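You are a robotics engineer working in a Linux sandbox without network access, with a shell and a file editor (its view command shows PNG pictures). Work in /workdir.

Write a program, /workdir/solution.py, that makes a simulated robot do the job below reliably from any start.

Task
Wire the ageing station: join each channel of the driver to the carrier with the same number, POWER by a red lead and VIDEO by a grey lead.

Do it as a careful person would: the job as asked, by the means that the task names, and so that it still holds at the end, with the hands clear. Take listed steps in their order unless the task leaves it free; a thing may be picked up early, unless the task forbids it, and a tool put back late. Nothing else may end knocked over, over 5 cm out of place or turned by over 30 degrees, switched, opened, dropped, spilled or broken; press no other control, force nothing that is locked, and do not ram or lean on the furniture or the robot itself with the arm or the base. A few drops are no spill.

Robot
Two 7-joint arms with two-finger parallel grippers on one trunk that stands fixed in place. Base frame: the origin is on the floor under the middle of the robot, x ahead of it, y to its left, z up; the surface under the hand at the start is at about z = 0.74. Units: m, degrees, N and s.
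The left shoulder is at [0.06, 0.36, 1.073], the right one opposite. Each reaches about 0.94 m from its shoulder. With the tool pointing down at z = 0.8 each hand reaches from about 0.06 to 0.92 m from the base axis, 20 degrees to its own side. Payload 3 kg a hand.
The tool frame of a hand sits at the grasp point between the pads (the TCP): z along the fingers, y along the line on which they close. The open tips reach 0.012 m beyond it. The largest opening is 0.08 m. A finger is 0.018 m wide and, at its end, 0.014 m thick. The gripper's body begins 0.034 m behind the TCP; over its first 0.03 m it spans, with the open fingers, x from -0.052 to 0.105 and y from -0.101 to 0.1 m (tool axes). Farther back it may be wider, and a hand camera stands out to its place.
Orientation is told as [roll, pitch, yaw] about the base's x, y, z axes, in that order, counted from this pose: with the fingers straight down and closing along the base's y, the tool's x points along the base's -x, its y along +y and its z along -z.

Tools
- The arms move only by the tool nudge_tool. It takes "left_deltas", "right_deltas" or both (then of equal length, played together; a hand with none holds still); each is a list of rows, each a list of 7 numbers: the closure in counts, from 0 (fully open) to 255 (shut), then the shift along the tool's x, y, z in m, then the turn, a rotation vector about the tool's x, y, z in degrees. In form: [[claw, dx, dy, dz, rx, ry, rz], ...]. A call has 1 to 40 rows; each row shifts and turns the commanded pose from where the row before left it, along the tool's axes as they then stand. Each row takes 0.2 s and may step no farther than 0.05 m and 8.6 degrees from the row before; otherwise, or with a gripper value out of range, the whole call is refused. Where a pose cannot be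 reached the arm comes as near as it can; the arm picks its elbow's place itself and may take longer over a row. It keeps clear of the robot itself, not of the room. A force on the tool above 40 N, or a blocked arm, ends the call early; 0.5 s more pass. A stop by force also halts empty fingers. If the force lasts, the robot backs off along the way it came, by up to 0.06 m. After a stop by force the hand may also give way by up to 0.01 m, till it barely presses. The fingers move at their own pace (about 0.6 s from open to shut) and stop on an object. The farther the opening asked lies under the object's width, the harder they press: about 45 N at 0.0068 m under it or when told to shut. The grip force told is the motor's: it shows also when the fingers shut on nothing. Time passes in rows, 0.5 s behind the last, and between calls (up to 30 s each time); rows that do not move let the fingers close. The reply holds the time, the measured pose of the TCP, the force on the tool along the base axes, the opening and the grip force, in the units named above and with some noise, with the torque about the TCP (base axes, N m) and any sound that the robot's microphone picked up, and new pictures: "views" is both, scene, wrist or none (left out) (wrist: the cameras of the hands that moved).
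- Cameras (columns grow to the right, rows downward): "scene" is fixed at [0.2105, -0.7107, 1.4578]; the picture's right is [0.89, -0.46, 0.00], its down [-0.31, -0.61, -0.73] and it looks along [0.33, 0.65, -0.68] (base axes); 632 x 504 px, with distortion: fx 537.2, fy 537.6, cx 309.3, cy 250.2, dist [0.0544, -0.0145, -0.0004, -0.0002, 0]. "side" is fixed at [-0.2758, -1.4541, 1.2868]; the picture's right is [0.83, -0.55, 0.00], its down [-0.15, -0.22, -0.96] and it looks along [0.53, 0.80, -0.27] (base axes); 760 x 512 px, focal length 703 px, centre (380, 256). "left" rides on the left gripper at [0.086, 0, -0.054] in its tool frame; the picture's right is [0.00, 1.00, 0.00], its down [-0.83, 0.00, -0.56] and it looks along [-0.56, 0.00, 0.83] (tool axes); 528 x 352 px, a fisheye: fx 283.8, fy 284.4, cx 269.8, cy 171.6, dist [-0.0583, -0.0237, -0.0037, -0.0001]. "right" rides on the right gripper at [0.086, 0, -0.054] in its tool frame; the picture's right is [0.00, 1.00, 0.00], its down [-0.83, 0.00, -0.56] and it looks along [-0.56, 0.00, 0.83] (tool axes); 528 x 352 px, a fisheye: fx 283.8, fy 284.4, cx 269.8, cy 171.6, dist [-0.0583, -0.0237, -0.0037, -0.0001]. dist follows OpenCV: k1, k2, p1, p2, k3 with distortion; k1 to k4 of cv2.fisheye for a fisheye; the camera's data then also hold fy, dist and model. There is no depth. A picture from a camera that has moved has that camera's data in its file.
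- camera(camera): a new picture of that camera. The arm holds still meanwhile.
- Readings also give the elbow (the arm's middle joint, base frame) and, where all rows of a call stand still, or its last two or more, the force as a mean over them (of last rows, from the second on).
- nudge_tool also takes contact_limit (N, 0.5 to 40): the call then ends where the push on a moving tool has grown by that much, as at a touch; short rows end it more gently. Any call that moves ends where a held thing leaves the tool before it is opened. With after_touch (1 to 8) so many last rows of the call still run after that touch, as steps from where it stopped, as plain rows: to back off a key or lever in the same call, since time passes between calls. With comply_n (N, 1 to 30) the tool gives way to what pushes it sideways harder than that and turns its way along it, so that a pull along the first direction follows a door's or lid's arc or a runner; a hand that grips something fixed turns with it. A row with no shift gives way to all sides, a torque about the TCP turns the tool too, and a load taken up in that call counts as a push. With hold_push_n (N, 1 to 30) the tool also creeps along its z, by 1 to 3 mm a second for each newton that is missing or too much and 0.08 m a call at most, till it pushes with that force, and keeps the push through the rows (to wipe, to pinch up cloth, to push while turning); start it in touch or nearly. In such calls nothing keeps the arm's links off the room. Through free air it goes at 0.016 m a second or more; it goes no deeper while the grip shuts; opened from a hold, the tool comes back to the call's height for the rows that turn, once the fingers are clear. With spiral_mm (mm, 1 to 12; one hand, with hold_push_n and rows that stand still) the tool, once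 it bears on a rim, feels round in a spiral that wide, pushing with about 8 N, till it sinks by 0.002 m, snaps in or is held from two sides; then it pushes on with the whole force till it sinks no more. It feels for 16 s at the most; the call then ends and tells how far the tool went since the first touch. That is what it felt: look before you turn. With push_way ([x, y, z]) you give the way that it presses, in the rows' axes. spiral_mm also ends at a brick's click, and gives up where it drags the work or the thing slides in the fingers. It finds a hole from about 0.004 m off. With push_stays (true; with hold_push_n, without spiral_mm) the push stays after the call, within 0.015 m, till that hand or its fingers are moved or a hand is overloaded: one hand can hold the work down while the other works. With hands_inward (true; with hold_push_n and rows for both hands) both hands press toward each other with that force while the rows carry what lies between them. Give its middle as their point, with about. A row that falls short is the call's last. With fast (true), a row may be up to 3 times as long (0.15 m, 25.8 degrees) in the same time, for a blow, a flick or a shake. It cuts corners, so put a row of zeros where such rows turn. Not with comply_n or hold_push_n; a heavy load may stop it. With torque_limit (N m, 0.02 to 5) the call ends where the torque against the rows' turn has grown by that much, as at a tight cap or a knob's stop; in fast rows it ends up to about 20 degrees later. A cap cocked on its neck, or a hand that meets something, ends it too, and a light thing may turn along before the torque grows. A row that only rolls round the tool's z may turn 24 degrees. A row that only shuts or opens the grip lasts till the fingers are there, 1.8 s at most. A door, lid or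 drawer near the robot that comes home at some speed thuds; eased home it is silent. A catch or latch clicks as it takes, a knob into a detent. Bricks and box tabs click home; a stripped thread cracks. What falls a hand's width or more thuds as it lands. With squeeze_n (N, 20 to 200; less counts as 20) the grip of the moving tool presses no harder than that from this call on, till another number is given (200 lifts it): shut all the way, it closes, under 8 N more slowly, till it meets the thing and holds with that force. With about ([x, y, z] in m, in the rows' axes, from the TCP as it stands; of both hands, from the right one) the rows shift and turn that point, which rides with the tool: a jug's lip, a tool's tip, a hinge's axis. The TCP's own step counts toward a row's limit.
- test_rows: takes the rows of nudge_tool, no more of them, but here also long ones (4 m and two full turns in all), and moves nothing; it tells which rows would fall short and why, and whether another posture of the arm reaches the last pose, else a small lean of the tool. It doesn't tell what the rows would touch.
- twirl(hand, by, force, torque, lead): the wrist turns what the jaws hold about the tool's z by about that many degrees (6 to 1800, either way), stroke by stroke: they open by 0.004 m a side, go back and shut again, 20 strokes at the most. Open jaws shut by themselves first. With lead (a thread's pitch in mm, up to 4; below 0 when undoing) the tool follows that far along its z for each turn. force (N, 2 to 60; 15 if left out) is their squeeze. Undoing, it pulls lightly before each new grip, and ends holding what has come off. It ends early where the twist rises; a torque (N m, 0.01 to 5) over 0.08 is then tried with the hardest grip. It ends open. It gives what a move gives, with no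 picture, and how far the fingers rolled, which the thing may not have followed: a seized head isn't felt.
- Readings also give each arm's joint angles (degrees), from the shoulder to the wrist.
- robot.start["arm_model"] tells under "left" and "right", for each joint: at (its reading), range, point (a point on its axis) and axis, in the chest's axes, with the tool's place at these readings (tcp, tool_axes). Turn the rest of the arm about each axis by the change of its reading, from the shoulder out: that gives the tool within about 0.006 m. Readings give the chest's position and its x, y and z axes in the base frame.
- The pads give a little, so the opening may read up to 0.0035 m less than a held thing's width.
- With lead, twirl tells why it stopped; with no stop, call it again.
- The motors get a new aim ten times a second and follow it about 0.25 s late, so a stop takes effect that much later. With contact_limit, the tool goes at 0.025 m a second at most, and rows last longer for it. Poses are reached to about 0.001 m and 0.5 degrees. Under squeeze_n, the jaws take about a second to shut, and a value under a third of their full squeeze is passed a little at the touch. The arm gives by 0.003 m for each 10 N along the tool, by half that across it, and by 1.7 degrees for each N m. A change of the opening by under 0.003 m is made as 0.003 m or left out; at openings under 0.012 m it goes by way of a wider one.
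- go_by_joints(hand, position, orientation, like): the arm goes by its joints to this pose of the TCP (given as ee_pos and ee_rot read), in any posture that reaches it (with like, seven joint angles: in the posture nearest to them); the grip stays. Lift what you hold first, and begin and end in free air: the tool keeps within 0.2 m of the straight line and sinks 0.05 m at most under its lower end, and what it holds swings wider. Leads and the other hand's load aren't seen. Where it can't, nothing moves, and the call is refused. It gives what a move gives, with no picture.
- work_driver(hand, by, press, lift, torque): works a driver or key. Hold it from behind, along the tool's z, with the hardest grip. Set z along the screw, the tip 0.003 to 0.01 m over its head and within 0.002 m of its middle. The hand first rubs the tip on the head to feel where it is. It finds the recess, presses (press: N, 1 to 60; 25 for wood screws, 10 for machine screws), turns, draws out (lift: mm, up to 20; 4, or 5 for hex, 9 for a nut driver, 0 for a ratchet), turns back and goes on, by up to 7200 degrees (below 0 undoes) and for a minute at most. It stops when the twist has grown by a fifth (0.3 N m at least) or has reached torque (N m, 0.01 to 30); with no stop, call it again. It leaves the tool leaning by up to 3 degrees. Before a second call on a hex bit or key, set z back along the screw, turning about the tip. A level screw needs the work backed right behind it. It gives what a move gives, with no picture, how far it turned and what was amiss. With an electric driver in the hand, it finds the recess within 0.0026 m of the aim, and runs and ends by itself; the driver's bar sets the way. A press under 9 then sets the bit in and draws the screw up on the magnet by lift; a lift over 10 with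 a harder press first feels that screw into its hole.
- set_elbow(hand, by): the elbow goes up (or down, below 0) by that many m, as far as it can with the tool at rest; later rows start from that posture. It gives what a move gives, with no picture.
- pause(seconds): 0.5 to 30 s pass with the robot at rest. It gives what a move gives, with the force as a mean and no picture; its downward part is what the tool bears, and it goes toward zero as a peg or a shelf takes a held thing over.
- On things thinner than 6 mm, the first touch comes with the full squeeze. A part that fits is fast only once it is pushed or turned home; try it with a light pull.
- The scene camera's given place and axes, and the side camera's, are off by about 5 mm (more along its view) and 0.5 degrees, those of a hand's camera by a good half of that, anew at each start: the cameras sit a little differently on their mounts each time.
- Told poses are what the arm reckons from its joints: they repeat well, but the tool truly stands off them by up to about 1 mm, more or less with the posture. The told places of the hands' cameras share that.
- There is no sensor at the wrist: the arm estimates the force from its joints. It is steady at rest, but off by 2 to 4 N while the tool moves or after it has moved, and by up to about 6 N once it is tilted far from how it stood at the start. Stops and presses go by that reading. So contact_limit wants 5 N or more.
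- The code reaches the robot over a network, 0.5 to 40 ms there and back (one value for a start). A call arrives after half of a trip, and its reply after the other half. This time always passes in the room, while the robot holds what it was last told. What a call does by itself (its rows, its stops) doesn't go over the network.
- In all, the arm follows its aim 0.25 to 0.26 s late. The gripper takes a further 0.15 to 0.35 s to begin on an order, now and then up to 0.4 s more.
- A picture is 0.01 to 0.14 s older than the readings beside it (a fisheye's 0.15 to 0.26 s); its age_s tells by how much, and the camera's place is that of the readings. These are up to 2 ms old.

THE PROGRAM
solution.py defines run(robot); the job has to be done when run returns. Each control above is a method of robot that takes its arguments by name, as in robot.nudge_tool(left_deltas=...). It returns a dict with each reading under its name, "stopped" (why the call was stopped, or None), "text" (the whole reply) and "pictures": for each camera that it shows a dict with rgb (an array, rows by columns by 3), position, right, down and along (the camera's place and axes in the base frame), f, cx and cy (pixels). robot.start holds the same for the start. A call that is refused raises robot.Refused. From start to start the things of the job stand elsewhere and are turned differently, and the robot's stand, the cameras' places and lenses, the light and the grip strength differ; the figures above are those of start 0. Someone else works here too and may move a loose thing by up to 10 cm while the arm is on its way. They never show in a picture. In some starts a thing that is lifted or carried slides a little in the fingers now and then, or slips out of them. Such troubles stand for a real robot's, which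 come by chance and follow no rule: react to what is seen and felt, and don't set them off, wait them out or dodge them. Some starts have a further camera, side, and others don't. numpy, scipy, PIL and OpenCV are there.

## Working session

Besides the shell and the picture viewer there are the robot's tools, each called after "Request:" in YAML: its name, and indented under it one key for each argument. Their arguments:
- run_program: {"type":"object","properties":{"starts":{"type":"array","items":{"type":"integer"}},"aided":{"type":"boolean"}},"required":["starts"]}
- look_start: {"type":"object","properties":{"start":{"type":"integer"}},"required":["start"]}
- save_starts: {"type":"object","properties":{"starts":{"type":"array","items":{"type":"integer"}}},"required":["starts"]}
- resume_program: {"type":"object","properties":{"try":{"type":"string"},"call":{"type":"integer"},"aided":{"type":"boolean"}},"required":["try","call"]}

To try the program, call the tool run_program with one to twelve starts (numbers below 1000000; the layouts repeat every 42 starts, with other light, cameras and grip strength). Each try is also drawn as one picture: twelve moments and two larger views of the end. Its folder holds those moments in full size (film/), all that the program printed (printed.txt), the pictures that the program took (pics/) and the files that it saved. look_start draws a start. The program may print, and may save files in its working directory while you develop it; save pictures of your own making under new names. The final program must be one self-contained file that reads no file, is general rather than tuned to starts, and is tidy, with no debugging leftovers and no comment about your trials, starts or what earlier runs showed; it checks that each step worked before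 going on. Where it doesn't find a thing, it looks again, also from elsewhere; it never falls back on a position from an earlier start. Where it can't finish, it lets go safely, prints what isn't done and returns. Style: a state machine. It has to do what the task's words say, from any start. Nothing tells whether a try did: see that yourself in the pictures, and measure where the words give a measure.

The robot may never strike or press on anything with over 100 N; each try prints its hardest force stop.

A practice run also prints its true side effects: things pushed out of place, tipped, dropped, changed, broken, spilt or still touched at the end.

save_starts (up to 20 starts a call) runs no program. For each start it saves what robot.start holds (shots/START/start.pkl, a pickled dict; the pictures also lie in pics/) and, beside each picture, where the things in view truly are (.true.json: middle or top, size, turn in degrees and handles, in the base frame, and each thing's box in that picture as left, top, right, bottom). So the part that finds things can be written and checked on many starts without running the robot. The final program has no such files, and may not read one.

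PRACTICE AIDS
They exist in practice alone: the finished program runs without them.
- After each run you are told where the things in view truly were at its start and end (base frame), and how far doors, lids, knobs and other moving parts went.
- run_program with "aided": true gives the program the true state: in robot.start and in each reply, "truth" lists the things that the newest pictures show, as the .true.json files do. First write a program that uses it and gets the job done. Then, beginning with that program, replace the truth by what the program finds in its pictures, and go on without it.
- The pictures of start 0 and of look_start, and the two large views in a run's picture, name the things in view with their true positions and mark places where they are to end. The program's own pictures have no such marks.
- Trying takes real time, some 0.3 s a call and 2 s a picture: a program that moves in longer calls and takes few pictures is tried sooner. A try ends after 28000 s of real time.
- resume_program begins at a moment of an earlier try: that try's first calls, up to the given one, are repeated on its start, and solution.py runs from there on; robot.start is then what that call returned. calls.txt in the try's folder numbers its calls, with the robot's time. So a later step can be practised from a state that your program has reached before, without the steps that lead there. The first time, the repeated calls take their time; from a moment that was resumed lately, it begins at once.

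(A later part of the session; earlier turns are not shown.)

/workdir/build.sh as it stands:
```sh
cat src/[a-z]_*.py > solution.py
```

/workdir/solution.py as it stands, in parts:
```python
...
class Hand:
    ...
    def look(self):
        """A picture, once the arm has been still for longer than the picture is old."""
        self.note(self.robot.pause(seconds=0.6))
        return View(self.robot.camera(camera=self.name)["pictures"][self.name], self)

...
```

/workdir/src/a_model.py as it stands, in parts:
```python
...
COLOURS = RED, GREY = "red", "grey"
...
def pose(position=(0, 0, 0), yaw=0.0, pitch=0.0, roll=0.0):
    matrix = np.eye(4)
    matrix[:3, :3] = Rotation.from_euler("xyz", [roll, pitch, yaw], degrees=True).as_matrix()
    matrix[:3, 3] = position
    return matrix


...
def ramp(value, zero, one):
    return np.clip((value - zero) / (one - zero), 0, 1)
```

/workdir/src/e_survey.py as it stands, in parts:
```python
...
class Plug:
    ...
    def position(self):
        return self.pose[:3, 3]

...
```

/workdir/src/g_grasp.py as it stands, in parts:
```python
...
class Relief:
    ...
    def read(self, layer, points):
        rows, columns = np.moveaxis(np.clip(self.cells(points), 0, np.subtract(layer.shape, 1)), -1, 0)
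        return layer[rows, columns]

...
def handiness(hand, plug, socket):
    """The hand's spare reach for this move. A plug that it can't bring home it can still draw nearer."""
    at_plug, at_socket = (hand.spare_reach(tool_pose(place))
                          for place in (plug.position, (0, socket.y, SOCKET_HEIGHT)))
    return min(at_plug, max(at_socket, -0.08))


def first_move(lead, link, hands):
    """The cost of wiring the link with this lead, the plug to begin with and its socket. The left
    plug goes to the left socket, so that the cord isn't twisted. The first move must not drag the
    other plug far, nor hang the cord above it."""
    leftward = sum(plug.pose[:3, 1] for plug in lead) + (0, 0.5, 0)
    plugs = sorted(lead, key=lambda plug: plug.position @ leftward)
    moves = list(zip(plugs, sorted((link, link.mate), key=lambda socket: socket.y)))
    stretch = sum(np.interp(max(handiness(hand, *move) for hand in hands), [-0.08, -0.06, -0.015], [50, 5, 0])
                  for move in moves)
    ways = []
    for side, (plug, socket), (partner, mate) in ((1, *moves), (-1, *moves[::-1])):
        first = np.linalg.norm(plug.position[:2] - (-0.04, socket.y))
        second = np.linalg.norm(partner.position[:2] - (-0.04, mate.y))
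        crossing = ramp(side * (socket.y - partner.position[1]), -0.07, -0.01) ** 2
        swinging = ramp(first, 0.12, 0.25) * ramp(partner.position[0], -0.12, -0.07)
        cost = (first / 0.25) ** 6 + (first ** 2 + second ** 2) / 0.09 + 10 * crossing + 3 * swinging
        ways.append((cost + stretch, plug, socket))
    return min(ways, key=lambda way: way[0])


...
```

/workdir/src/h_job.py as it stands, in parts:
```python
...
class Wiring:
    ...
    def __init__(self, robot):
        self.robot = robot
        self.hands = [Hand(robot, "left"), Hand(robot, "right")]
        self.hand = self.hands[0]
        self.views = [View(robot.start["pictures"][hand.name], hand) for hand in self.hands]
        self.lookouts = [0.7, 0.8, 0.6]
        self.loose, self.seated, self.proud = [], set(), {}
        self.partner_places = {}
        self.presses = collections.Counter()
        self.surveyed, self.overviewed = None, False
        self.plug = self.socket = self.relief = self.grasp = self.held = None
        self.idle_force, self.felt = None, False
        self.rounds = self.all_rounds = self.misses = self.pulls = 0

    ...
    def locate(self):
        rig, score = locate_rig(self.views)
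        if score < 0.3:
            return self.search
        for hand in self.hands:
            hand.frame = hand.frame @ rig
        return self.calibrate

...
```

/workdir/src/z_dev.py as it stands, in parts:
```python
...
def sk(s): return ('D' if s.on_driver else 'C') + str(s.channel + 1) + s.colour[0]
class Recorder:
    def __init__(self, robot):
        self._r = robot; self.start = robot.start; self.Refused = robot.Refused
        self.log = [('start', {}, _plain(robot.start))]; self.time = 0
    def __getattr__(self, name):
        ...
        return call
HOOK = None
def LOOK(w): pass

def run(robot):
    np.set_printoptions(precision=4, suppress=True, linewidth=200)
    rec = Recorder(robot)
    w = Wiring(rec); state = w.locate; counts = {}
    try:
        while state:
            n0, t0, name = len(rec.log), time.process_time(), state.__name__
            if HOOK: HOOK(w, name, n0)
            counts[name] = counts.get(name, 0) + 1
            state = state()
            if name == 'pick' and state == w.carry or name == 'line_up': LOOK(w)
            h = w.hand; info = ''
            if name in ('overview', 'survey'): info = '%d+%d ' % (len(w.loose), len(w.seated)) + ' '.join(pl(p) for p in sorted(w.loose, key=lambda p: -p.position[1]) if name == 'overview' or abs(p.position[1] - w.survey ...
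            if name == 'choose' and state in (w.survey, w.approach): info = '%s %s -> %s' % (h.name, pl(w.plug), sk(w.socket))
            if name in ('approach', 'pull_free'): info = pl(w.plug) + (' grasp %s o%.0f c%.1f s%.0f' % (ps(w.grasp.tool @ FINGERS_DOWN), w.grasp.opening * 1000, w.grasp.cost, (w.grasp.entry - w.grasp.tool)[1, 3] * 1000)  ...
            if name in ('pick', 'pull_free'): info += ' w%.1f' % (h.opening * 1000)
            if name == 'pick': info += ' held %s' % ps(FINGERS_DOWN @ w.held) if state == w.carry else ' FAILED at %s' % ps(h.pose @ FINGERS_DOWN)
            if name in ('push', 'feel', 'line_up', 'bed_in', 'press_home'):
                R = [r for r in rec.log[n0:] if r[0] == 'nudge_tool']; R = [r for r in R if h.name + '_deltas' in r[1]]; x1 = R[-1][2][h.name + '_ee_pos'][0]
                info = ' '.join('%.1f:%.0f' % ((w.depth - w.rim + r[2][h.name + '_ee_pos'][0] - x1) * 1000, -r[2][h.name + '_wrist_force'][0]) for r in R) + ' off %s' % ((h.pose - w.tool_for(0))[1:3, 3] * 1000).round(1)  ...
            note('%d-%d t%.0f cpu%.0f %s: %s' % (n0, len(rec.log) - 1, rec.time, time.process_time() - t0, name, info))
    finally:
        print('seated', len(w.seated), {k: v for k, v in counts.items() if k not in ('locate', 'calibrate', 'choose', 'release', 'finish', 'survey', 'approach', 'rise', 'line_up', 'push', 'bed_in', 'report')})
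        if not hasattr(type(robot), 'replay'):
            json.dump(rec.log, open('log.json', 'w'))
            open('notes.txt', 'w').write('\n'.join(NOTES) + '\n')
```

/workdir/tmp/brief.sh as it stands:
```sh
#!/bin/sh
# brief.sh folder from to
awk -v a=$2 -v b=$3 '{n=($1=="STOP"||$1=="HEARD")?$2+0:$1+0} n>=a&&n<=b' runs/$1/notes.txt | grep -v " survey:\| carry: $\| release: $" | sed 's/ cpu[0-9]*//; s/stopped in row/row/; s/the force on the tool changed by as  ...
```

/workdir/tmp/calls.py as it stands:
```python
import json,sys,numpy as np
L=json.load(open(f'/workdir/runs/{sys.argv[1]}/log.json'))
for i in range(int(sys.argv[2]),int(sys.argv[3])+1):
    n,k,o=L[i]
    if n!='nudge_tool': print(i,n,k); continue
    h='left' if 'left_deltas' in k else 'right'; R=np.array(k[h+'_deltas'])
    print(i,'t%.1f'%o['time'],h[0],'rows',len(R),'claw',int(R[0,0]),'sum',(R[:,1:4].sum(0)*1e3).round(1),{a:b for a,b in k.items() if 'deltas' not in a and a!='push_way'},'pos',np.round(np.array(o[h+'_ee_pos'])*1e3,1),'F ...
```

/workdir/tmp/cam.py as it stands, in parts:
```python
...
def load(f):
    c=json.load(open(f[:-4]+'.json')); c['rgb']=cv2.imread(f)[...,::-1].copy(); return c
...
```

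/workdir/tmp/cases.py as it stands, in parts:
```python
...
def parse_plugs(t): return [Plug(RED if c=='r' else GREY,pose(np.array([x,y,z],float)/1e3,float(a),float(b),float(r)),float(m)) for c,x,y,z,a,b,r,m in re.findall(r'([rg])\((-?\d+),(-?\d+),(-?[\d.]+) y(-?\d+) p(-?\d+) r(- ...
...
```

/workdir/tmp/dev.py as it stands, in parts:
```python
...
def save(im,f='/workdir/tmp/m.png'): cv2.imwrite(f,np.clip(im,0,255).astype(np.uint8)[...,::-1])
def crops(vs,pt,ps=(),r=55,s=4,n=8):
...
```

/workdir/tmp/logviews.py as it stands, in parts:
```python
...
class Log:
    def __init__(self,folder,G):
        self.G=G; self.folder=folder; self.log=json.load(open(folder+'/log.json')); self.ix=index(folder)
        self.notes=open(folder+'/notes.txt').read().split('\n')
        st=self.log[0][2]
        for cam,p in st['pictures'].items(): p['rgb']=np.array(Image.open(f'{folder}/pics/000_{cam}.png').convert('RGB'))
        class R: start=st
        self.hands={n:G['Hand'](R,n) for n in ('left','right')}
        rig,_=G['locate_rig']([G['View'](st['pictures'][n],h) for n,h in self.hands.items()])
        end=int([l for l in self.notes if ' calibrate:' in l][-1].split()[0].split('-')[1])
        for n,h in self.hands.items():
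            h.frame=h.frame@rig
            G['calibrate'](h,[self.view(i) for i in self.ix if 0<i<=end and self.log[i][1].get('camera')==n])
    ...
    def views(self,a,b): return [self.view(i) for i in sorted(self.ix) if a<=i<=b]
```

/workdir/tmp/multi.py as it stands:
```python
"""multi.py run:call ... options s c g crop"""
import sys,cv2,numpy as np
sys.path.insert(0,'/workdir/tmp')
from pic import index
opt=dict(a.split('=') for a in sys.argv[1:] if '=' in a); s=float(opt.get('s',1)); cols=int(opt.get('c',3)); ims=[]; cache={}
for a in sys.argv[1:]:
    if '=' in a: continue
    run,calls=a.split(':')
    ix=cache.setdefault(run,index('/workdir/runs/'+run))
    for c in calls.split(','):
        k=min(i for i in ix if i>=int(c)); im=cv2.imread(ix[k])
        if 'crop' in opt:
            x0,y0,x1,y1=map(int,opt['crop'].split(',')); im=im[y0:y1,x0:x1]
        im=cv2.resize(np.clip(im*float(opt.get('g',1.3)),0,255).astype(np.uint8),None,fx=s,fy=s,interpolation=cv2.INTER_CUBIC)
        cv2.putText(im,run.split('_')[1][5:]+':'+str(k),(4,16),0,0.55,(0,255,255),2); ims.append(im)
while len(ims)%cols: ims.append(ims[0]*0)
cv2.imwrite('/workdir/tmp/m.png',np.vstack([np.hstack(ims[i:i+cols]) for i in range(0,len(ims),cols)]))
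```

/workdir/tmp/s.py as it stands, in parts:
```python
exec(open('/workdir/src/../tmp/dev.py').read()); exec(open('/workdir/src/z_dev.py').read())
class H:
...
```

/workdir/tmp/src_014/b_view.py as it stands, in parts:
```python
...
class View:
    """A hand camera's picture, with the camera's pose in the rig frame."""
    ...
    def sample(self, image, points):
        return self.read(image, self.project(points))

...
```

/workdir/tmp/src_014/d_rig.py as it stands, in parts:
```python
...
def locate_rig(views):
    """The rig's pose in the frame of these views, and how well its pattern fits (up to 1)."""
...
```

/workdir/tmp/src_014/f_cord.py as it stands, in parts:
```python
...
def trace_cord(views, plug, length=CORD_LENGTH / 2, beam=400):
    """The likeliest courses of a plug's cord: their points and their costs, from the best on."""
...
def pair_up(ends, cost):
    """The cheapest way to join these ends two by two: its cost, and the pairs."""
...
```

```bash
cd /workdir && cat > tmp/v2.py <<'EOF'
import os
K=eval(os.environ.get('K','{}'))
def first_move(lead, link, hands):
    leftward = sum(plug.pose[:3, 1] for plug in lead) + (0, 0.5, 0)
    plugs = sorted(lead, key=lambda plug: plug.position @ leftward)
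    moves = list(zip(plugs, sorted((link, link.mate), key=lambda socket: socket.y)))
    stretch = K.get('st',1)*sum(np.interp(max(handiness(hand, *move) for hand in hands), [-0.08, -0.06, -0.015], [50, 5, 0]) for move in moves)
    ways = []
    for side, (plug, socket), (partner, mate) in ((1, *moves), (-1, *moves[::-1])):
        first = np.linalg.norm(plug.position[:2] - (-0.04, socket.y))
        second = np.linalg.norm(partner.position[:2] - (-0.04, mate.y))
        crossing = ramp(side * (socket.y - partner.position[1]), -0.07, -0.01) ** 2
        swinging = ramp(first, 0.12, 0.25) * ramp(partner.position[0], -0.12, -0.07)*(abs(partner.position[1])<K.get('sy',9))
        cost = (first / K.get('f',0.25)) ** K.get('e',6) + K.get('q',1)*(first ** 2 + second ** 2) / 0.09 + 10 * crossing + K.get('sw',3) * swinging
        ways.append((cost + stretch, plug, socket))
    return min(ways, key=lambda way: way[0])
EOF
for k in "dict(st=0)" "dict(sw=0)" "dict(sy=0.35)" "dict(q=0.3)" "dict(e=4)" "dict(st=0,sw=0,q=0.3,e=4)"; do echo $k; K=$k python3 tmp/t10.py tmp/v2.py | tail -1; done; K="dict(st=0,sw=0,q=0.3,e=4)" python3 tmp/t10.py tmp/v2.py; cat tmp/t7.py
```

```text
dict(st=0)
[np.int64(9), np.int64(14), np.int64(27), np.int64(44)] 192
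dict(sw=0)
[np.int64(7), np.int64(14), np.int64(28), np.int64(46)] 192
dict(sy=0.35)
[np.int64(9), np.int64(14), np.int64(27), np.int64(44)] 192
dict(q=0.3)
[np.int64(8), np.int64(14), np.int64(27), np.int64(44)] 192
dict(e=4)
[np.int64(8), np.int64(12), np.int64(23), np.int64(39)] 192
dict(st=0,sw=0,q=0.3,e=4)
[np.int64(3), np.int64(9), np.int64(18), np.int64(34)] 192
0 x0.64 19>C3gL 240>C1g 151>C2r[a14][b27] 344>D1rL -129>C2gL -78>C3r[a10]S -233>D4r -334>D4gL
1 x0.69 -228>D4r 241>D1g 167>C1r -148>D4g 64>C2g 363>D2rSL -68>C3r -321>D3gSL
2 x0.69 160>C2r -224>D4r 76>C2g[a24][b21] 235>D1g 322>D1r -166>D4g -55>C3r -348>D3gSL
3 x0.74 -35>C2rL -177>C3g 126>C3rL -227>D4r[a26] 53>C2g[a5]S -322>D4g 227>D1g 356>D1rR-23L
4 x0.74 23>C3gL 104>D2r 256>C1g 325>D1rL -115>C2gL -58>C3r[a17]S -242>C4r -342>D4gL
5 x0.64 -248>C4r 52>C3gL 143>C1r 203>C1g 290>D2rL -144>C2g[b14]L -55>C3r[a23]S -329>D4gL
7 x0.79 69>C1g -30>C2rR-24L -169>C3g 120>C3r[a27]R-50L -232>D4r 201>D2g[a16]SR-30 347>D1rL -295>D4g
11 x0.74 -130>D4g 94>C4rL 66>D2g -17>C2rL -139>C3r 240>C1g 312>D1r -341>D3gSL
25 x0.79 178>C2rR-20 72>C2g[a7] -40>D3r -152>C3g[a17][b14] -231>D4r 221>D1gR-32 379>D1rL -339>D4gL
36 x0.74 47>D2g -21>C2rL 247>C1g 330>D1rL -153>C3g 3>C3rS -252>C4r[b25] -293>D4g
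38 x0.74 -34>C1rL -143>D4r -150>D3g 93>C3rL -300>D4g 245>C1g 53>C2g 320>D2r[a26]SL
39 x0.69 -237>C4r 148>C1r -184>D4g 137>D1g[a23] 59>C2g 244>D2rS -68>C3r -377>D3gSL
[np.int64(3), np.int64(9), np.int64(18), np.int64(34)] 192
exec(open('/workdir/tmp/cases.py').read())
sk=lambda s:('D' if s.on_driver else 'C') + str(s.channel + 1) + s.colour[0]
for run in sys.argv[1:]:
    cs=approaches(run); print(run)
    firsts={}
    for c in cs: firsts.setdefault(c['sock'],[]).append(c)
    done=set()
    for s,l in firsts.items():
        if s.mate in done or s.mate not in firsts: done.add(s); continue
        done.add(s); c=l[-1]; d=firsts[s.mate][0]; p=c['plug']
        if s.mate in c['seated']: continue
        q=sorted([q for q in c['loose'] if q.colour==p.colour and np.linalg.norm(q.position-p.position)>0.008],key=lambda q:np.linalg.norm(q.position-p.position))
        if not q: continue
        q=q[0]; r=d['plug']; side=np.sign(p.position[1]-q.position[1])
        sw=lambda c:(re.findall(r' c([\d.]+) s(-?\d+)',c['text']) or [('no','')])[0]
        print(' %s n%d first(%4d,%4d y%4d) %-9s out %4d fwd %4d | second(%4d,%4d) moved fwd %4d toward %4d turn %4d -> gap to socket %4d %-9s n%d'%(sk(s),len(l),*p.position[:2]*1e3,p.heading,'/'.join(sw(l[0])),side*(s.y-p.position[1])*1e3,(-0.014-p.position[0])*1e3,*q.position[:2]*1e3,(r.position-q.position)[0]*1e3,side*(r.position-q.position)[1]*1e3,side*(r.heading-q.heading),side*(s.y-r.position[1])*1e3,'/'.join(sw(d)),len(firsts[s.mate])))
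```

```bash
cd /workdir && python3 - <<'EOF'
p='/workdir/src/g_grasp.py'; s=open(p).read()
s=s.replace("cost = (first / 0.25) ** 6 + (first ** 2 + second ** 2) / 0.09 + 10 * crossing + 3 * swinging","cost = (first / 0.25) ** 5 + 5 * (first ** 2 + second ** 2) + 10 * crossing + 2 * swinging")
open(p,'w').write(s)
EOF
python3 tmp/t10.py; sh build.sh; cat tmp/replay.py; python3 -m pyflakes solution.py 2>&1 | head
```

```text
0 x0.64 151>C1r 240>C1g 63>C2g[a23] -169>C3g -78>C3r[a10]S 344>D2r[a21]SL -233>D4r -334>D4gL
1 x0.69 -228>D4r 64>C1g 167>C2r -148>D4g 241>D2g[a21][b25]L -68>C3r 363>D1rL -321>D3gSL
2 x0.69 160>C2r 76>C2g[a24][b21] -224>D4r 235>D1g -166>D4g -55>C3r 322>D1r -348>D3gSL
3 x0.74 -177>C3g -79>C3r[a18][b26] -227>D4r[a26] 53>C2g 168>C2r[a9][b23] 227>D1g 356>D1rR-23L -322>D4g
4 x0.74 23>C3gL 104>D2r 256>C1g 325>D1rL -115>C2gL -58>C3r[a17]S -242>C4r -342>D4gL
5 x0.64 -248>C4r -189>C3g 102>C3rL 98>C1g 162>D2g -11>C2r[b7]SL 290>D1r -329>D4gL
7 x0.79 69>C1g 164>C2r[b27]R-24 201>D2g[a16]R-30 347>D1rL -66>C3r -169>C3g[b1] -232>D4r -295>D4g
11 x0.74 94>D2r 66>D2g[a7] 240>C1g 312>D1r -130>D4g -94>D4r -61>C3r -341>D3gSL
25 x0.79 178>C2rR-20 72>C2g[a7] -40>D3r -152>C3g[a17][b14] -231>D4r 221>D1gR-32 379>D1rL -339>D4gL
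36 x0.74 47>D2g -21>C2rL 247>C1g 330>D1rL -153>C3g 3>C3rS -252>C4r[b25] -293>D4g
38 x0.74 -34>C1rL -143>D4r -150>D3g 93>C3rL -300>D4g 245>C1g 53>C2g 320>D2r[a26]SL
39 x0.69 -237>C4r 148>C1r 137>D1g[a23] 59>C2g -184>D4g -68>C3r 244>D2rS -377>D3gSL
[np.int64(6), np.int64(11), np.int64(24), np.int64(40)] 192
"""Offline replay of a logged try: a fake robot that returns the logged replies."""
import json, glob, os, numpy as np
from PIL import Image
class End(Exception): pass
class Replay:
    replay = True
    class Refused(Exception): pass
    def __init__(self, folder):
        self.folder = folder
        self.log = json.load(open(folder + '/log.json'))
        self.pics = {}
        for f in sorted(glob.glob(folder + '/pics/*.png'),key=lambda f:int(os.path.basename(f).split('_')[0])):
            cam = os.path.basename(f)[:-4].split('_')[-1]
            self.pics.setdefault(cam, []).append(f)
        self.i = 0
        self.start = self.fill(self.log[0][2])
    def fill(self, o):
        for cam, p in (o.get('pictures') or {}).items():
            f = self.pics[cam].pop(0)
            p['rgb'] = np.array(Image.open(f).convert('RGB')); p['file'] = f
        return o
    def __getattr__(self, name):
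        def call(**k):
            self.i += 1
            if self.i >= len(self.log): raise End()
            n, kk, o = self.log[self.i]
            if n != name: raise End(f'diverged at {self.i}: {n} vs {name}')
            return self.fill(o)
        return call
python3.13: No module named pyflakes
```

```bash
cd /workdir && python3 - <<'EOF'
p='/workdir/src/h_job.py'; s=open(p).read()
s=s.replace('''        self.views = [View(robot.start["pictures"][hand.name], hand) for hand in self.hands]
''','''        pictures = robot.start["pictures"]
        self.views = [View(pictures[hand.name], hand) for hand in self.hands if hand.name in pictures]
''')
s=s.replace('''        rig, score = locate_rig(self.views)
        if score < 0.3:''','''        rig, score = locate_rig(self.views) if self.views else (None, 0)
        if score < 0.3:''')
open(p,'w').write(s)
p='/workdir/src/z_dev.py'; s=open(p).read()
s=s.replace("        self.log = [('start'","        if 'arm_model' not in self.start: print('NO ARM MODEL', list(self.start))\n        self.log = [('start'")
open(p,'w').write(s)
EOF
sh build.sh; sed -n '1,4p;684,692p' runs/014_start0/calls.txt | cut -c1-150; python3 tmp/calls.py 014_start0 686 690
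```

```text
1 2.5 s nudge_tool
2 4.4 s nudge_tool
3 5.5 s pause
4 5.5 s camera
684 1000.8 s nudge_tool
685 1001.9 s nudge_tool
686 1002.6 s nudge_tool
687 1008.6 s nudge_tool
688 1010.5 s nudge_tool
689 1011.6 s pause
690 1011.6 s camera
691 1013.2 s nudge_tool
692 1014.3 s pause
686 t1002.6 r rows 1 claw 206 sum [0. 0. 0.] {} pos [617.6 -84.4 784.2] F [-0.8, -0.4, -1.9] w15.1 g0  
687 t1008.6 r rows 14 claw 206 sum [   0.2   -0.2 -136.5] {'contact_limit': 11} pos [618.2 -83.8 921.3] F [0.0, -0.9, -0.7] w15.1 g0  
688 t1010.5 r rows 3 claw 0 sum [ 47.2 103.  -24.4] {} pos [573.7  19.2 951.2] F [0.6, -0.6, 0.2] w79.9 g0  
689 pause {'seconds': 0.6}
690 camera {'camera': 'right'}
```

Request:
resume_program:
  try: "014_start0"
  call: 687

```text
start 0: the program ran to its end; ended at 1140 s after 113 calls; force stops 0; side effects: none; picture: runs/015_start0/film.png
truly, at the start (base frame, m): red lead middle [0.506, 0.325, 0.743]; red plug middle [0.612, 0.319, 0.746], turned -106.0 degrees; red plug middle [0.599, 0.275, 0.746], turned -106.0 degrees; red lead middle [0.413, 0.1, 0.743]; red plug middle [0.517, 0.081, 0.746], turned -113.0 degrees; red plug middle [0.499, 0.039, 0.746], turned -113.0 degrees; red lead middle [0.445, -0.173, 0.743]; red plug middle [0.528, -0.106, 0.746], turned -64.0 degrees; red plug middle [0.548, -0.148, 0.746], turned -63.0 degrees; red lead middle [0.438, -0.372, 0.744]; red plug middle [0.523, -0.303, 0.746], turned -58.0 degrees; red plug middle [0.533, -0.342, 0.746], turned -59.0 degrees; grey lead middle [0.489, 0.156, 0.743]; grey plug middle [0.596, 0.171, 0.746], turned -95.0 degrees; grey plug middle [0.593, 0.125, 0.746], turned -95.0 degrees; grey lead middle [0.485, -0.056, 0.743]
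truly, at the end (base frame, m): red lead middle [0.506, 0.325, 0.743]; red plug middle [0.612, 0.319, 0.746], turned -106.0 degrees; red plug middle [0.599, 0.275, 0.746], turned -106.0 degrees; red lead middle [0.543, 0.145, 0.761]; red plug middle [0.628, 0.254, 0.776], turned -89.0 degrees; red plug middle [0.628, 0.035, 0.776], turned -91.0 degrees; red lead middle [0.507, -0.128, 0.753]; red plug middle [0.628, -0.085, 0.776], turned -90.0 degrees; red plug middle [0.557, -0.111, 0.747], turned -36.0 degrees; red lead middle [0.539, -0.248, 0.765]; red plug middle [0.628, -0.145, 0.776], turned -90.0 degrees; red plug middle [0.628, -0.35, 0.776], turned -90.0 degrees; grey lead middle [0.541, 0.11, 0.758]; grey plug middle [0.63, 0.21, 0.776], turned -90.0 degrees; grey plug middle [0.63, 0.005, 0.776], turned -91.0 degrees; grey lead middle [0.532, 0.023, 0.759]
The driver and the carriers were not found.
Not done: there is no plug in driver channel 1 POWER.
Not done: there is no plug in carrier 1 POWER.
Not done: there is no plug in driver channel 1 VIDEO.
Not done: there is no plug in carrier 1 VIDEO.
Not done: there is no plug in driver channel 2 POWER.
Not done: there is no plug in carrier 2 POWER.
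Not done: there is no plug in driver channel 2 VIDEO.
Not done: there is no plug in carrier 2 VIDEO.
Not done: there is no plug in driver channel 3 POWER.
Not done: there is no plug in carrier 3 POWER.
Not done: there is no plug in driver channel 3 VIDEO.
Not done: there is no plug in carrier 3 VIDEO.
Not done: there is no plug in driver channel 4 POWER.
Not done: there is no plug in carrier 4 POWER.
Not done: there is no plug in driver channel 4 VIDEO.
Not done: there is no plug in carrier 4 VIDEO.
seated 0 {'search': 4}
```

```bash
cd /workdir && cat runs/015_start0/notes.txt | cut -c1-200; ls runs/015_start0/pics | head -8; python3 - <<'EOF'
import glob,cv2,numpy as np
fs=sorted(glob.glob('/workdir/runs/015_start0/pics/*.png'),key=lambda f:int(f.split('/')[-1].split('_')[0]))[:8]
print(fs)
ims=[cv2.resize(cv2.imread(f),(396,264)) for f in fs]
cv2.imwrite('/workdir/tmp/m.png',np.vstack([np.hstack(ims[i:i+4]) for i in (0,4)]))
EOF
cat tmp/pic.py | head -20
```

```text
1-0 t0 cpu0 locate: 
1-14 t1030 cpu0 search: 
15-14 t1030 cpu1 locate: 
15-38 t1054 cpu1 calibrate: 
39-51 t1071 cpu0 search: 
52-51 t1071 cpu1 locate: 
52-75 t1096 cpu1 calibrate: 
76-88 t1112 cpu0 search: 
89-88 t1112 cpu1 locate: 
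89-112 t1135 cpu1 calibrate: 
113-112 t1135 cpu0 search: 
113-113 t1140 cpu0 finish: 
114-113 t1140 cpu0 report: 
746_left.json
746_left.png
749_left.json
749_left.png
753_right.json
753_right.png
756_right.json
756_right.png
['/workdir/runs/015_start0/pics/746_left.png', '/workdir/runs/015_start0/pics/749_left.png', '/workdir/runs/015_start0/pics/753_right.png', '/workdir/runs/015_start0/pics/756_right.png', '/workdir/runs/015_start0/pics/759_right.png', '/workdir/runs/015_start0/pics/762_right.png', '/workdir/runs/015_start0/pics/765_right.png', '/workdir/runs/015_start0/pics/768_right.png']
"""pic.py folder call [call...] : montage of the hand pictures taken at (or first after) these calls; options s=scale, c=cols, crop=x0,y0,x1,y1"""
import sys,json,glob,os,cv2,numpy as np
def index(folder):
    log=json.load(open(folder+'/log.json')); pics={}
    for f in sorted(glob.glob(folder+'/pics/*.png'),key=lambda f:int(os.path.basename(f).split('_')[0])): pics.setdefault(os.path.basename(f)[:-4].split('_')[-1],[]).append(f)
    out={}
    for i,(n,k,o) in enumerate(log):
        for cam in (o.get('pictures') or {}):
            if pics.get(cam): out[i]=pics[cam].pop(0)
    return out
if __name__=='__main__':
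    folder=sys.argv[1]; opt=dict(a.split('=') for a in sys.argv[2:] if '=' in a); calls=[int(a) for a in sys.argv[2:] if '=' not in a]
    ix=index(folder); s=float(opt.get('s',1)); cols=int(opt.get('c',3)); ims=[]
    for c in calls:
        k=min(i for i in ix if i>=c); im=cv2.imread(ix[k])
        if 'crop' in opt:
            x0,y0,x1,y1=map(int,opt['crop'].split(',')); im=im[y0:y1,x0:x1]
        im=cv2.resize(np.clip(im*float(opt.get('g',1.3)),0,255).astype(np.uint8),None,fx=s,fy=s,interpolation=cv2.INTER_CUBIC)
        cv2.putText(im,str(k),(4,16),0,0.55,(0,255,255),2); ims.append(im)
    while len(ims)%cols: ims.append(ims[0]*0)
```

View /workdir/tmp/m.png

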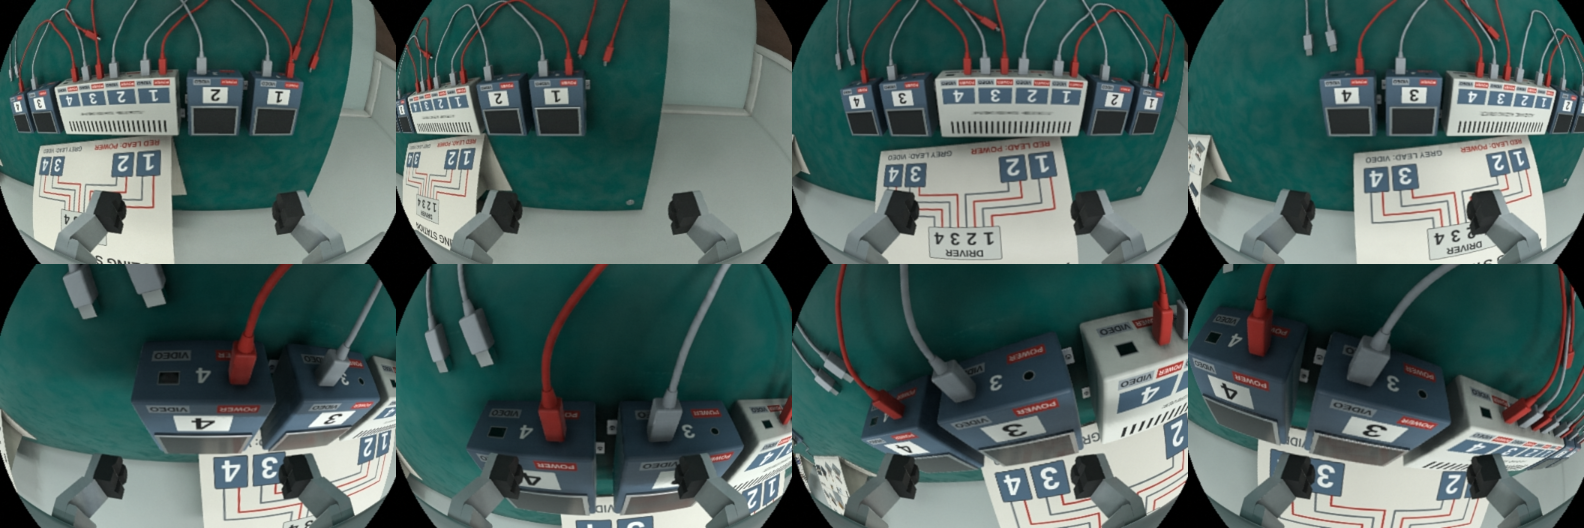

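```bash
cd /workdir && cat > tmp/resume.py <<'EOF'
"""resume.py run [extra code file]: build solution.py that starts at overview with that run's calibration."""
exec(open('/workdir/tmp/cases.py').read())
L=Log('/workdir/runs/'+sys.argv[1],globals())
cal={n:(h.frame.tolist(),h.mount.tolist(),h.carrier_offsets.tolist()) for n,h in L.hands.items()}
src=''.join(open(f).read() for f in sorted(glob.glob('/workdir/src/[a-z]_*.py')))
src+='\nCAL = %r\n'%cal+(open(sys.argv[2]).read() if len(sys.argv)>2 else '')
open('/workdir/solution.py','w').write(src)
EOF
python3 - <<'EOF'
p='/workdir/src/z_dev.py'; s=open(p).read()
s=s.replace("HOOK = None\n","HOOK = CAL = None\n")
s=s.replace("counts = {}\n","""counts = {}
    if CAL:
        for h in w.hands: h.frame, h.mount, h.carrier_offsets = map(np.array, CAL[h.name])
        state = w.overview; json.dump(CAL, open('cal.json', 'w'))
""")
s=s.replace("if HOOK: HOOK(w, name, n0)\n","if HOOK:\n                state = HOOK(w, name, n0) or state; name = state.__name__\n")
open(p,'w').write(s)
p='/workdir/tmp/logviews.py'; s=open(p).read()
s=s.replace("        for cam,p in st['pictures'].items()","""        import os
        if os.path.exists(folder+'/cal.json'):
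            class R: start=st
            self.hands={n:G['Hand'](R,n) for n in ('left','right')}
            for n,c in json.load(open(folder+'/cal.json')).items(): h=self.hands[n]; h.frame,h.mount,h.carrier_offsets=map(np.array,c)
            return
        for cam,p in st['pictures'].items()""")
open(p,'w').write(s)
EOF
cat > tmp/h1.py <<'EOF'
_done = []
def HOOK(w, name, n):
    if name == 'choose' and not _done:
        _done.append(1)
        w.proud = {s: 0.0 for s in w.seated if sk(s) in ('D3r', 'D2g')}
def LOOK(w): w.hand.look()
EOF
python3 tmp/resume.py 014_start0 tmp/h1.py; tail -8 solution.py | cut -c1-150
```

```text
CAL = {'left': ([[0.9999999231063634, -0.00039215719717602564, 0.0, 0.6426544472059698], [0.00039215719717602564, 0.9999999231063634, 0.0, -0.07016097
_done = []
def HOOK(w, name, n):
    if name == 'choose' and not _done:
        _done.append(1)
        w.proud = {s: 0.0 for s in w.seated if sk(s) in ('D3r', 'D2g')}
def LOOK(w): w.hand.look()
```

Request:
resume_program:
  try: "014_start0"
  call: 687

```text
start 0: the program ran to its end; ended at 1840 s after 400 calls; force stops 0; side effects: none; picture: runs/016_start0/film.png
truly, at the start (base frame, m): red lead middle [0.506, 0.325, 0.743]; red plug middle [0.612, 0.319, 0.746], turned -106.0 degrees; red plug middle [0.599, 0.275, 0.746], turned -106.0 degrees; red lead middle [0.413, 0.1, 0.743]; red plug middle [0.517, 0.081, 0.746], turned -113.0 degrees; red plug middle [0.499, 0.039, 0.746], turned -113.0 degrees; red lead middle [0.445, -0.173, 0.743]; red plug middle [0.528, -0.106, 0.746], turned -64.0 degrees; red plug middle [0.548, -0.148, 0.746], turned -63.0 degrees; red lead middle [0.438, -0.372, 0.744]; red plug middle [0.523, -0.303, 0.746], turned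 -58.0 degrees; red plug middle [0.533, -0.342, 0.746], turned -59.0 degrees; grey lead middle [0.489, 0.156, 0.743]; grey plug middle [0.596, 0.171, 0.746], turned -95.0 degrees; grey plug middle [0.593, 0.125, 0.746], turned -95.0 degrees; grey lead middle [0.485, -0.056, 0.743]
truly, at the end (base frame, m): red lead middle [0.506, 0.325, 0.743]; red plug middle [0.612, 0.319, 0.746], turned -106.0 degrees; red plug middle [0.599, 0.275, 0.746], turned -106.0 degrees; red lead middle [0.543, 0.145, 0.761]; red plug middle [0.628, 0.254, 0.776], turned -89.0 degrees; red plug middle [0.628, 0.035, 0.776], turned -91.0 degrees; red lead middle [0.52, -0.134, 0.751]; red plug middle [0.629, -0.085, 0.776], turned -90.0 degrees; red plug middle [0.596, -0.134, 0.747], turned -52.0 degrees; red lead middle [0.54, -0.255, 0.763]; red plug middle [0.628, -0.146, 0.776], turned -87.0 degrees; red plug middle [0.628, -0.349, 0.776], turned -92.0 degrees; grey lead middle [0.541, 0.11, 0.758]; grey plug middle [0.63, 0.21, 0.776], turned -90.0 degrees; grey plug middle [0.63, 0.005, 0.776], turned -91.0 degrees; grey lead middle [0.533, 0.022, 0.759]
Not done: there is no plug in driver channel 2 POWER.
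Not done: there is no plug in carrier 2 POWER.
Not done: there is no plug in carrier 3 POWER.
Not done: there is no plug in driver channel 4 VIDEO.
Not done: there is no plug in carrier 4 VIDEO.
seated 11 {'overview': 1, 'press_home': 2, 'pull_free': 9, 'let_go': 17, 'pick': 8}
```

```bash
cd /workdir && sh tmp/brief.sh 016_start0 0 400 230
```

```text
1-32 t1046 overview: 5+11 r(-30,389,6.5 y-15 p-1 r-3 m0.73) r(-43,344,6.5 y-16 p-1 r4 m0.68) r(-85,-41,7.3 y55 p1 r-1 m0.69) g(-63,-333,7.7 y9 p-1 r-2 m0.62) g(-61,-378,8.2 y1 p-2 r10 m0.57)
33-32 t1046 choose: 
33-47 t1077 press_home: 2.9:0 3.5:-0 3.5:0 5.6:-0 7.5:1 9.6:4 9.8:8 10.1:12 10.3:18 10.6:21 10.6:25 10.7:31 10.7:37 4.0:-0 4.0:-0 off [0.7 0.9]
48-48 t1083 rise: 
     STOP 56 row 1: the held thing left the tool; the commanded pose is now the measured one
49-65 t1108 press_home: 6.8:1 5.8:2 5.8:2 6.9:6 8.3:7 9.7:8 11.2:3 11.3:9 12.3:11 12.5:14 12.6:20 12.6:27 12.7:34 12.7:37 5.7:1 5.7:1 off [-0.5 -0.1]
66-66 t1114 rise: 
67-67 t1119 choose: right r(-85,-41,7.3 y55 p1 r-1 m0.69) -> C3r
77-79 t1139 approach: r(-84,-41,7.2 y54 p3 r-6 m0.74) no grasp
     STOP 86 row 5: contact
80-86 t1154 pull_free: r(-84,-41,7.2 y54 p3 r-6 m0.74) grasp (-121.7,-86.7,12.9 y42.9 p0.0 r0.0) o16 c8.5 s13 w3.0
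87-87 t1155 let_go: 
88-88 t1162 rise: 
99-101 t1186 approach: r(-82,-47,8.6 y49 p6 r-5 m0.76) grasp (-82.9,-47.1,18.8 y49.4 p0.0 r0.0) o17 c5.5 s4
     STOP 105 row 4: contact
102-105 t1197 pick:  w16.7 FAILED at (-82.9,-46.7,23.3 y49.6 p0.1 r-0.3)
106-105 t1197 let_go: 
106-106 t1204 rise: 
116-118 t1223 approach: r(-71,-57,8.0 y41 p5 r-5 m0.80) no grasp
     STOP 125 row 5: contact
119-125 t1237 pull_free: r(-71,-57,8.0 y41 p5 r-5 m0.80) grasp (-125.4,-98.8,12.0 y23.9 p0.0 r0.0) o12 c21.2 s5 w3.0
126-126 t1238 let_go: 
127-127 t1245 rise: 
138-140 t1267 approach: r(-76,-56,8.1 y43 p4 r-12 m0.80) grasp (-78.4,-58.9,18.0 y43.8 p-14.0 r-0.0) o17 c9.1 s13
     STOP 144 row 4: contact
141-144 t1283 pick:  w16.5 FAILED at (-78.5,-59.0,24.7 y43.6 p-13.9 r0.1)
145-144 t1283 let_go: 
145-145 t1289 rise: 
155-157 t1309 approach: r(-58,-68,9.2 y35 p-1 r-2 m0.74) no grasp
     STOP 164 row 9: contact
158-164 t1328 pull_free: r(-58,-68,9.2 y35 p-1 r-2 m0.74) grasp (-88.9,-93.8,12.3 y35.1 p0.0 r0.0) o16 c22.3 s20 w4.1
165-165 t1330 let_go: 
166-166 t1336 rise: 
176-178 t1356 approach: r(-70,-56,7.4 y40 p4 r-13 m0.78) no grasp
     STOP 185 row 5: contact
179-185 t1374 pull_free: r(-70,-56,7.4 y40 p4 r-13 m0.78) grasp (-115.5,-94.1,12.7 y34.9 p0.0 r0.0) o16 c2.5 s0 w3.0
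186-186 t1376 let_go: 
187-187 t1384 rise: 
198-200 t1406 approach: r(-70,-59,7.5 y41 p2 r-15 m0.78) grasp (-75.1,-62.9,17.0 y41.6 p0.0 r-3.0) o17 c6.0 s16
     STOP 204 row 4: contact
201-204 t1418 pick:  w17.0 FAILED at (-75.3,-62.2,22.6 y41.4 p0.1 r-3.2)
205-204 t1418 let_go: 
205-205 t1425 rise: 
215-217 t1448 approach: r(-51,-71,8.8 y31 p0 r-7 m0.69) no grasp
     STOP 224 row 8: contact
218-224 t1469 pull_free: r(-51,-71,8.8 y31 p0 r-7 m0.69) grasp (-119.4,-109.0,12.0 y19.2 p0.0 r0.0) o12 c24.4 s11 w3.2
225-225 t1471 let_go: 
226-226 t1478 rise: 
236-238 t1501 approach: r(-67,-60,8.3 y39 p3 r-4 m0.80) grasp (-72.9,-63.7,17.0 y39.3 p0.0 r-3.0) o17 c7.5 s16
     STOP 242 row 4: contact
239-242 t1513 pick:  w16.7 FAILED at (-73.2,-63.0,23.1 y39.3 p0.0 r-3.1)
243-242 t1513 let_go: 
243-243 t1520 rise: 
253-255 t1541 approach: r(-50,-69,8.6 y33 p0 r-3 m0.67) no grasp
     STOP 262 row 8: contact
256-262 t1557 pull_free: r(-50,-69,8.6 y33 p0 r-3 m0.67) grasp (-127.3,-111.6,12.0 y15.6 p0.0 r0.0) o12 c26.8 s12 w4.3
263-263 t1559 let_go: 
264-264 t1566 rise: 
275-277 t1589 approach: r(-64,-60,8.5 y37 p0 r-3 m0.77) grasp (-69.5,-63.8,17.0 y37.4 p0.0 r-3.0) o17 c7.0 s17
     STOP 281 row 4: contact
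278-281 t1599 pick:  w17.0 FAILED at (-69.4,-63.2,23.3 y37.4 p0.0 r-3.2)
282-281 t1599 let_go: 
282-282 t1605 rise: 
292-294 t1622 approach: r(-46,-69,9.2 y36 p-5 r-6 m0.71) no grasp
     STOP 301 row 8: contact
295-301 t1637 pull_free: r(-46,-69,9.2 y36 p-5 r-6 m0.71) grasp (-122.9,-111.7,12.0 y18.2 p0.0 r0.0) o16 c28.5 s14 w3.2
302-302 t1639 let_go: 
303-303 t1646 rise: 
314-316 t1666 approach: r(-61,-56,7.5 y39 p2 r-4 m0.76) grasp (-70.8,-62.3,16.8 y39.2 p-7.0 r-6.0) o17 c15.8 s7
     STOP 320 row 5: contact
317-320 t1676 pick:  w16.7 FAILED at (-71.4,-62.7,22.4 y39.3 p-7.2 r-6.0)
321-320 t1676 let_go: 
321-321 t1683 rise: 
331-333 t1699 approach: r(-56,-58,7.5 y41 p0 r-4 m0.80) no grasp
     STOP 340 row 7: contact
334-340 t1717 pull_free: r(-56,-58,7.5 y41 p0 r-4 m0.80) grasp (-128.7,-109.4,12.0 y20.1 p0.0 r0.0) o16 c19.0 s0 w4.3
341-341 t1719 let_go: 
342-342 t1726 rise: 
353-355 t1747 approach: r(-62,-58,7.5 y36 p3 r-13 m0.75) grasp (-69.0,-63.2,17.6 y36.3 p-7.0 r0.0) o17 c6.5 s17
     STOP 359 row 5: contact
356-359 t1757 pick:  w16.5 FAILED at (-68.9,-63.3,23.7 y36.4 p-6.8 r-0.1)
360-359 t1757 let_go: 
360-360 t1764 rise: 
370-372 t1780 approach: r(-47,-61,5.2 y38 p2 r-27 m0.73) no grasp
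     STOP 379 row 7: contact
373-379 t1793 pull_free: r(-47,-61,5.2 y38 p2 r-27 m0.73) grasp (-120.2,-109.5,12.0 y19.3 p0.0 r0.0) o12 c20.5 s11 w3.2
380-380 t1796 let_go: 
381-381 t1803 rise: 
392-394 t1822 approach: r(-62,-59,8.1 y39 p1 r-4 m0.78) grasp (-66.9,-63.6,17.0 y31.7 p0.0 r0.0) o20 c6.5 s18
     STOP 398 row 4: contact
395-398 t1831 pick:  w20.0 FAILED at (-67.8,-62.2,24.1 y31.7 p0.0 r-0.5)
399-398 t1831 let_go: 
399-399 t1838 rise: 
400-399 t1838 choose: 
400-400 t1840 finish: 
```

```bash
cd /workdir && python3 tmp/multi.py 016_start0:70,73,76,79,101,118,140,200,217 c=3 s=1.6 crop=110,30,430,260
```

```text
(no output)
```

View /workdir/tmp/m.png

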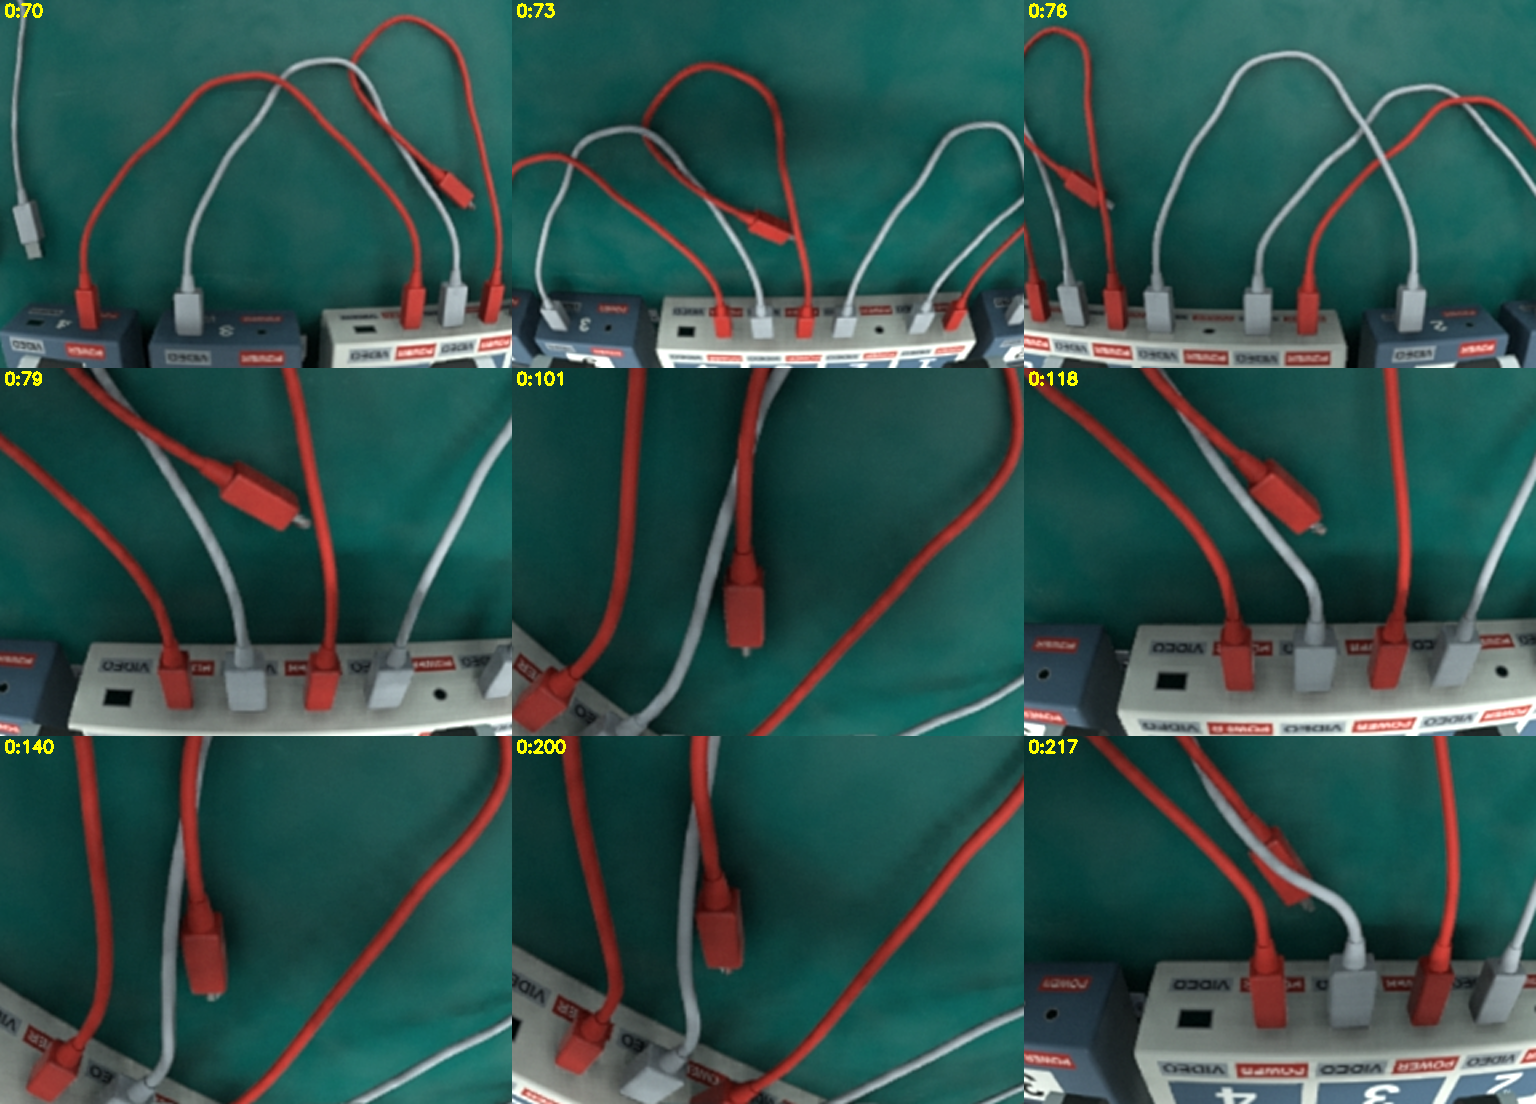

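```bash
cd /workdir && cat > tmp/t17.py <<'EOF'
exec(open('/workdir/tmp/cases.py').read())
from scipy.spatial.distance import cdist
tiles=[]; store={}
for run in sys.argv[1:]:
    L=Log('/workdir/runs/'+run,globals()); l=[l for l in L.notes if ' overview:' in l][0]; a,b=map(int,l.split()[0].split('-'))
    vs=L.views(a,b); ps=parse_plugs(l)
    for p in ps: p.cord=trace_cord(vs,p)
    leads=[pair for c in COLOURS for pair in pair_up([p for p in ps if p.colour==c],lambda a,b:np.linalg.norm(a.position-b.position)*100)[1]]
    for A,B in itertools.combinations(leads,2):
        for p,q in itertools.product(A,B):
            P,Q=(ndimage.zoom(x.cord[0][0],(4,1),order=1) for x in (p,q)); D=cdist(P[:,:2],Q[:,:2]); i,j=np.unravel_index(D.argmin(),D.shape)
            if D.min()<0.002:
                c=np.append((P[i,:2]+Q[j,:2])/2,0.005); v=min(vs,key=lambda v:np.linalg.norm((v.position-c)[:2]))
                red=v.sample(v.warmth,c[None])[0]; zp,zq=P[max(i-12,0):i+13,2].mean(),Q[max(j-12,0):j+13,2].mean()
                print(len(tiles),run,p.colour[0],int(p.position[1]*1e3),'s%d'%(i*1.25),q.colour[0],int(q.position[1]*1e3),'s%d'%(j*1.25),'warmth %.2f z %.1f %.1f'%(red,zp*1e3,zq*1e3))
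                t=crops([v],c,r=22,s=4).copy(); cv2.putText(t,str(len(tiles)),(3,16),0,0.55,(255,255,0),2); tiles.append(t)
while len(tiles)%8: tiles.append(tiles[0]*0)
save(np.vstack([np.hstack(tiles[i:i+8]) for i in range(0,len(tiles),8)]))
EOF
python3 tmp/t17.py 014_start0 014_start1 014_start2 014_start3 014_start4 014_start5 014_start7 014_start11 012_start25 012_start36 012_start38 012_start39
```

```text
0 014_start0 r -78 s41 g -129 s86 warmth 0.33 z 6.9 2.6
1 014_start0 r -78 s111 g -169 s143 warmth -0.01 z 2.3 5.2
2 014_start1 r 167 s161 g 64 s122 warmth 0.01 z 2.0 4.6
3 014_start1 r 122 s106 g 64 s65 warmth 0.01 z 2.0 4.3
4 014_start2 r 365 s117 g 282 s100 warmth -0.04 z 2.0 5.7
5 014_start2 r 322 s56 g 282 s17 warmth 0.00 z 2.0 7.1
6 014_start3 r 168 s137 g 227 s70 warmth 0.01 z 2.0 4.5
7 014_start4 r 325 s118 g 256 s13 warmth 0.00 z 2.0 6.8
8 014_start5 r 143 s60 g 203 s137 warmth 0.33 z 5.1 2.0
9 014_start5 r 102 s52 g 98 s127 warmth 0.38 z 6.4 2.8
10 014_start5 g 203 s157 g 98 s163 warmth -0.09 z 2.0 2.8
11 014_start5 g 162 s163 g 98 s152 warmth -0.05 z 2.8 2.8
12 014_start7 r 120 s148 g 201 s38 warmth 0.44 z 9.1 3.8
13 014_start7 r -30 s156 g -124 s102 warmth 0.00 z 2.0 5.7Traceback (most recent call last):
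  File "/workdir/tmp/t17.py", line 16, in <module>
    t=crops([v],c,r=22,s=4).copy(); cv2.putText(t,str(len(tiles)),(3,16),0,0.55,(255,255,0),2); tiles.append(t)
      ~~~~~^^^^^^^^^^^^^^^^
  File "<string>", line 27, in crops
    return _nx.concatenate(arrs, 1, dtype=dtype, casting=casting)
           ~~~~~~~~~~~~~~~^^^^^^^^^^^^^^^^^^^^^^^^^^^^^^^^^^^^^^^
ValueError: need at least one array to concatenate
```

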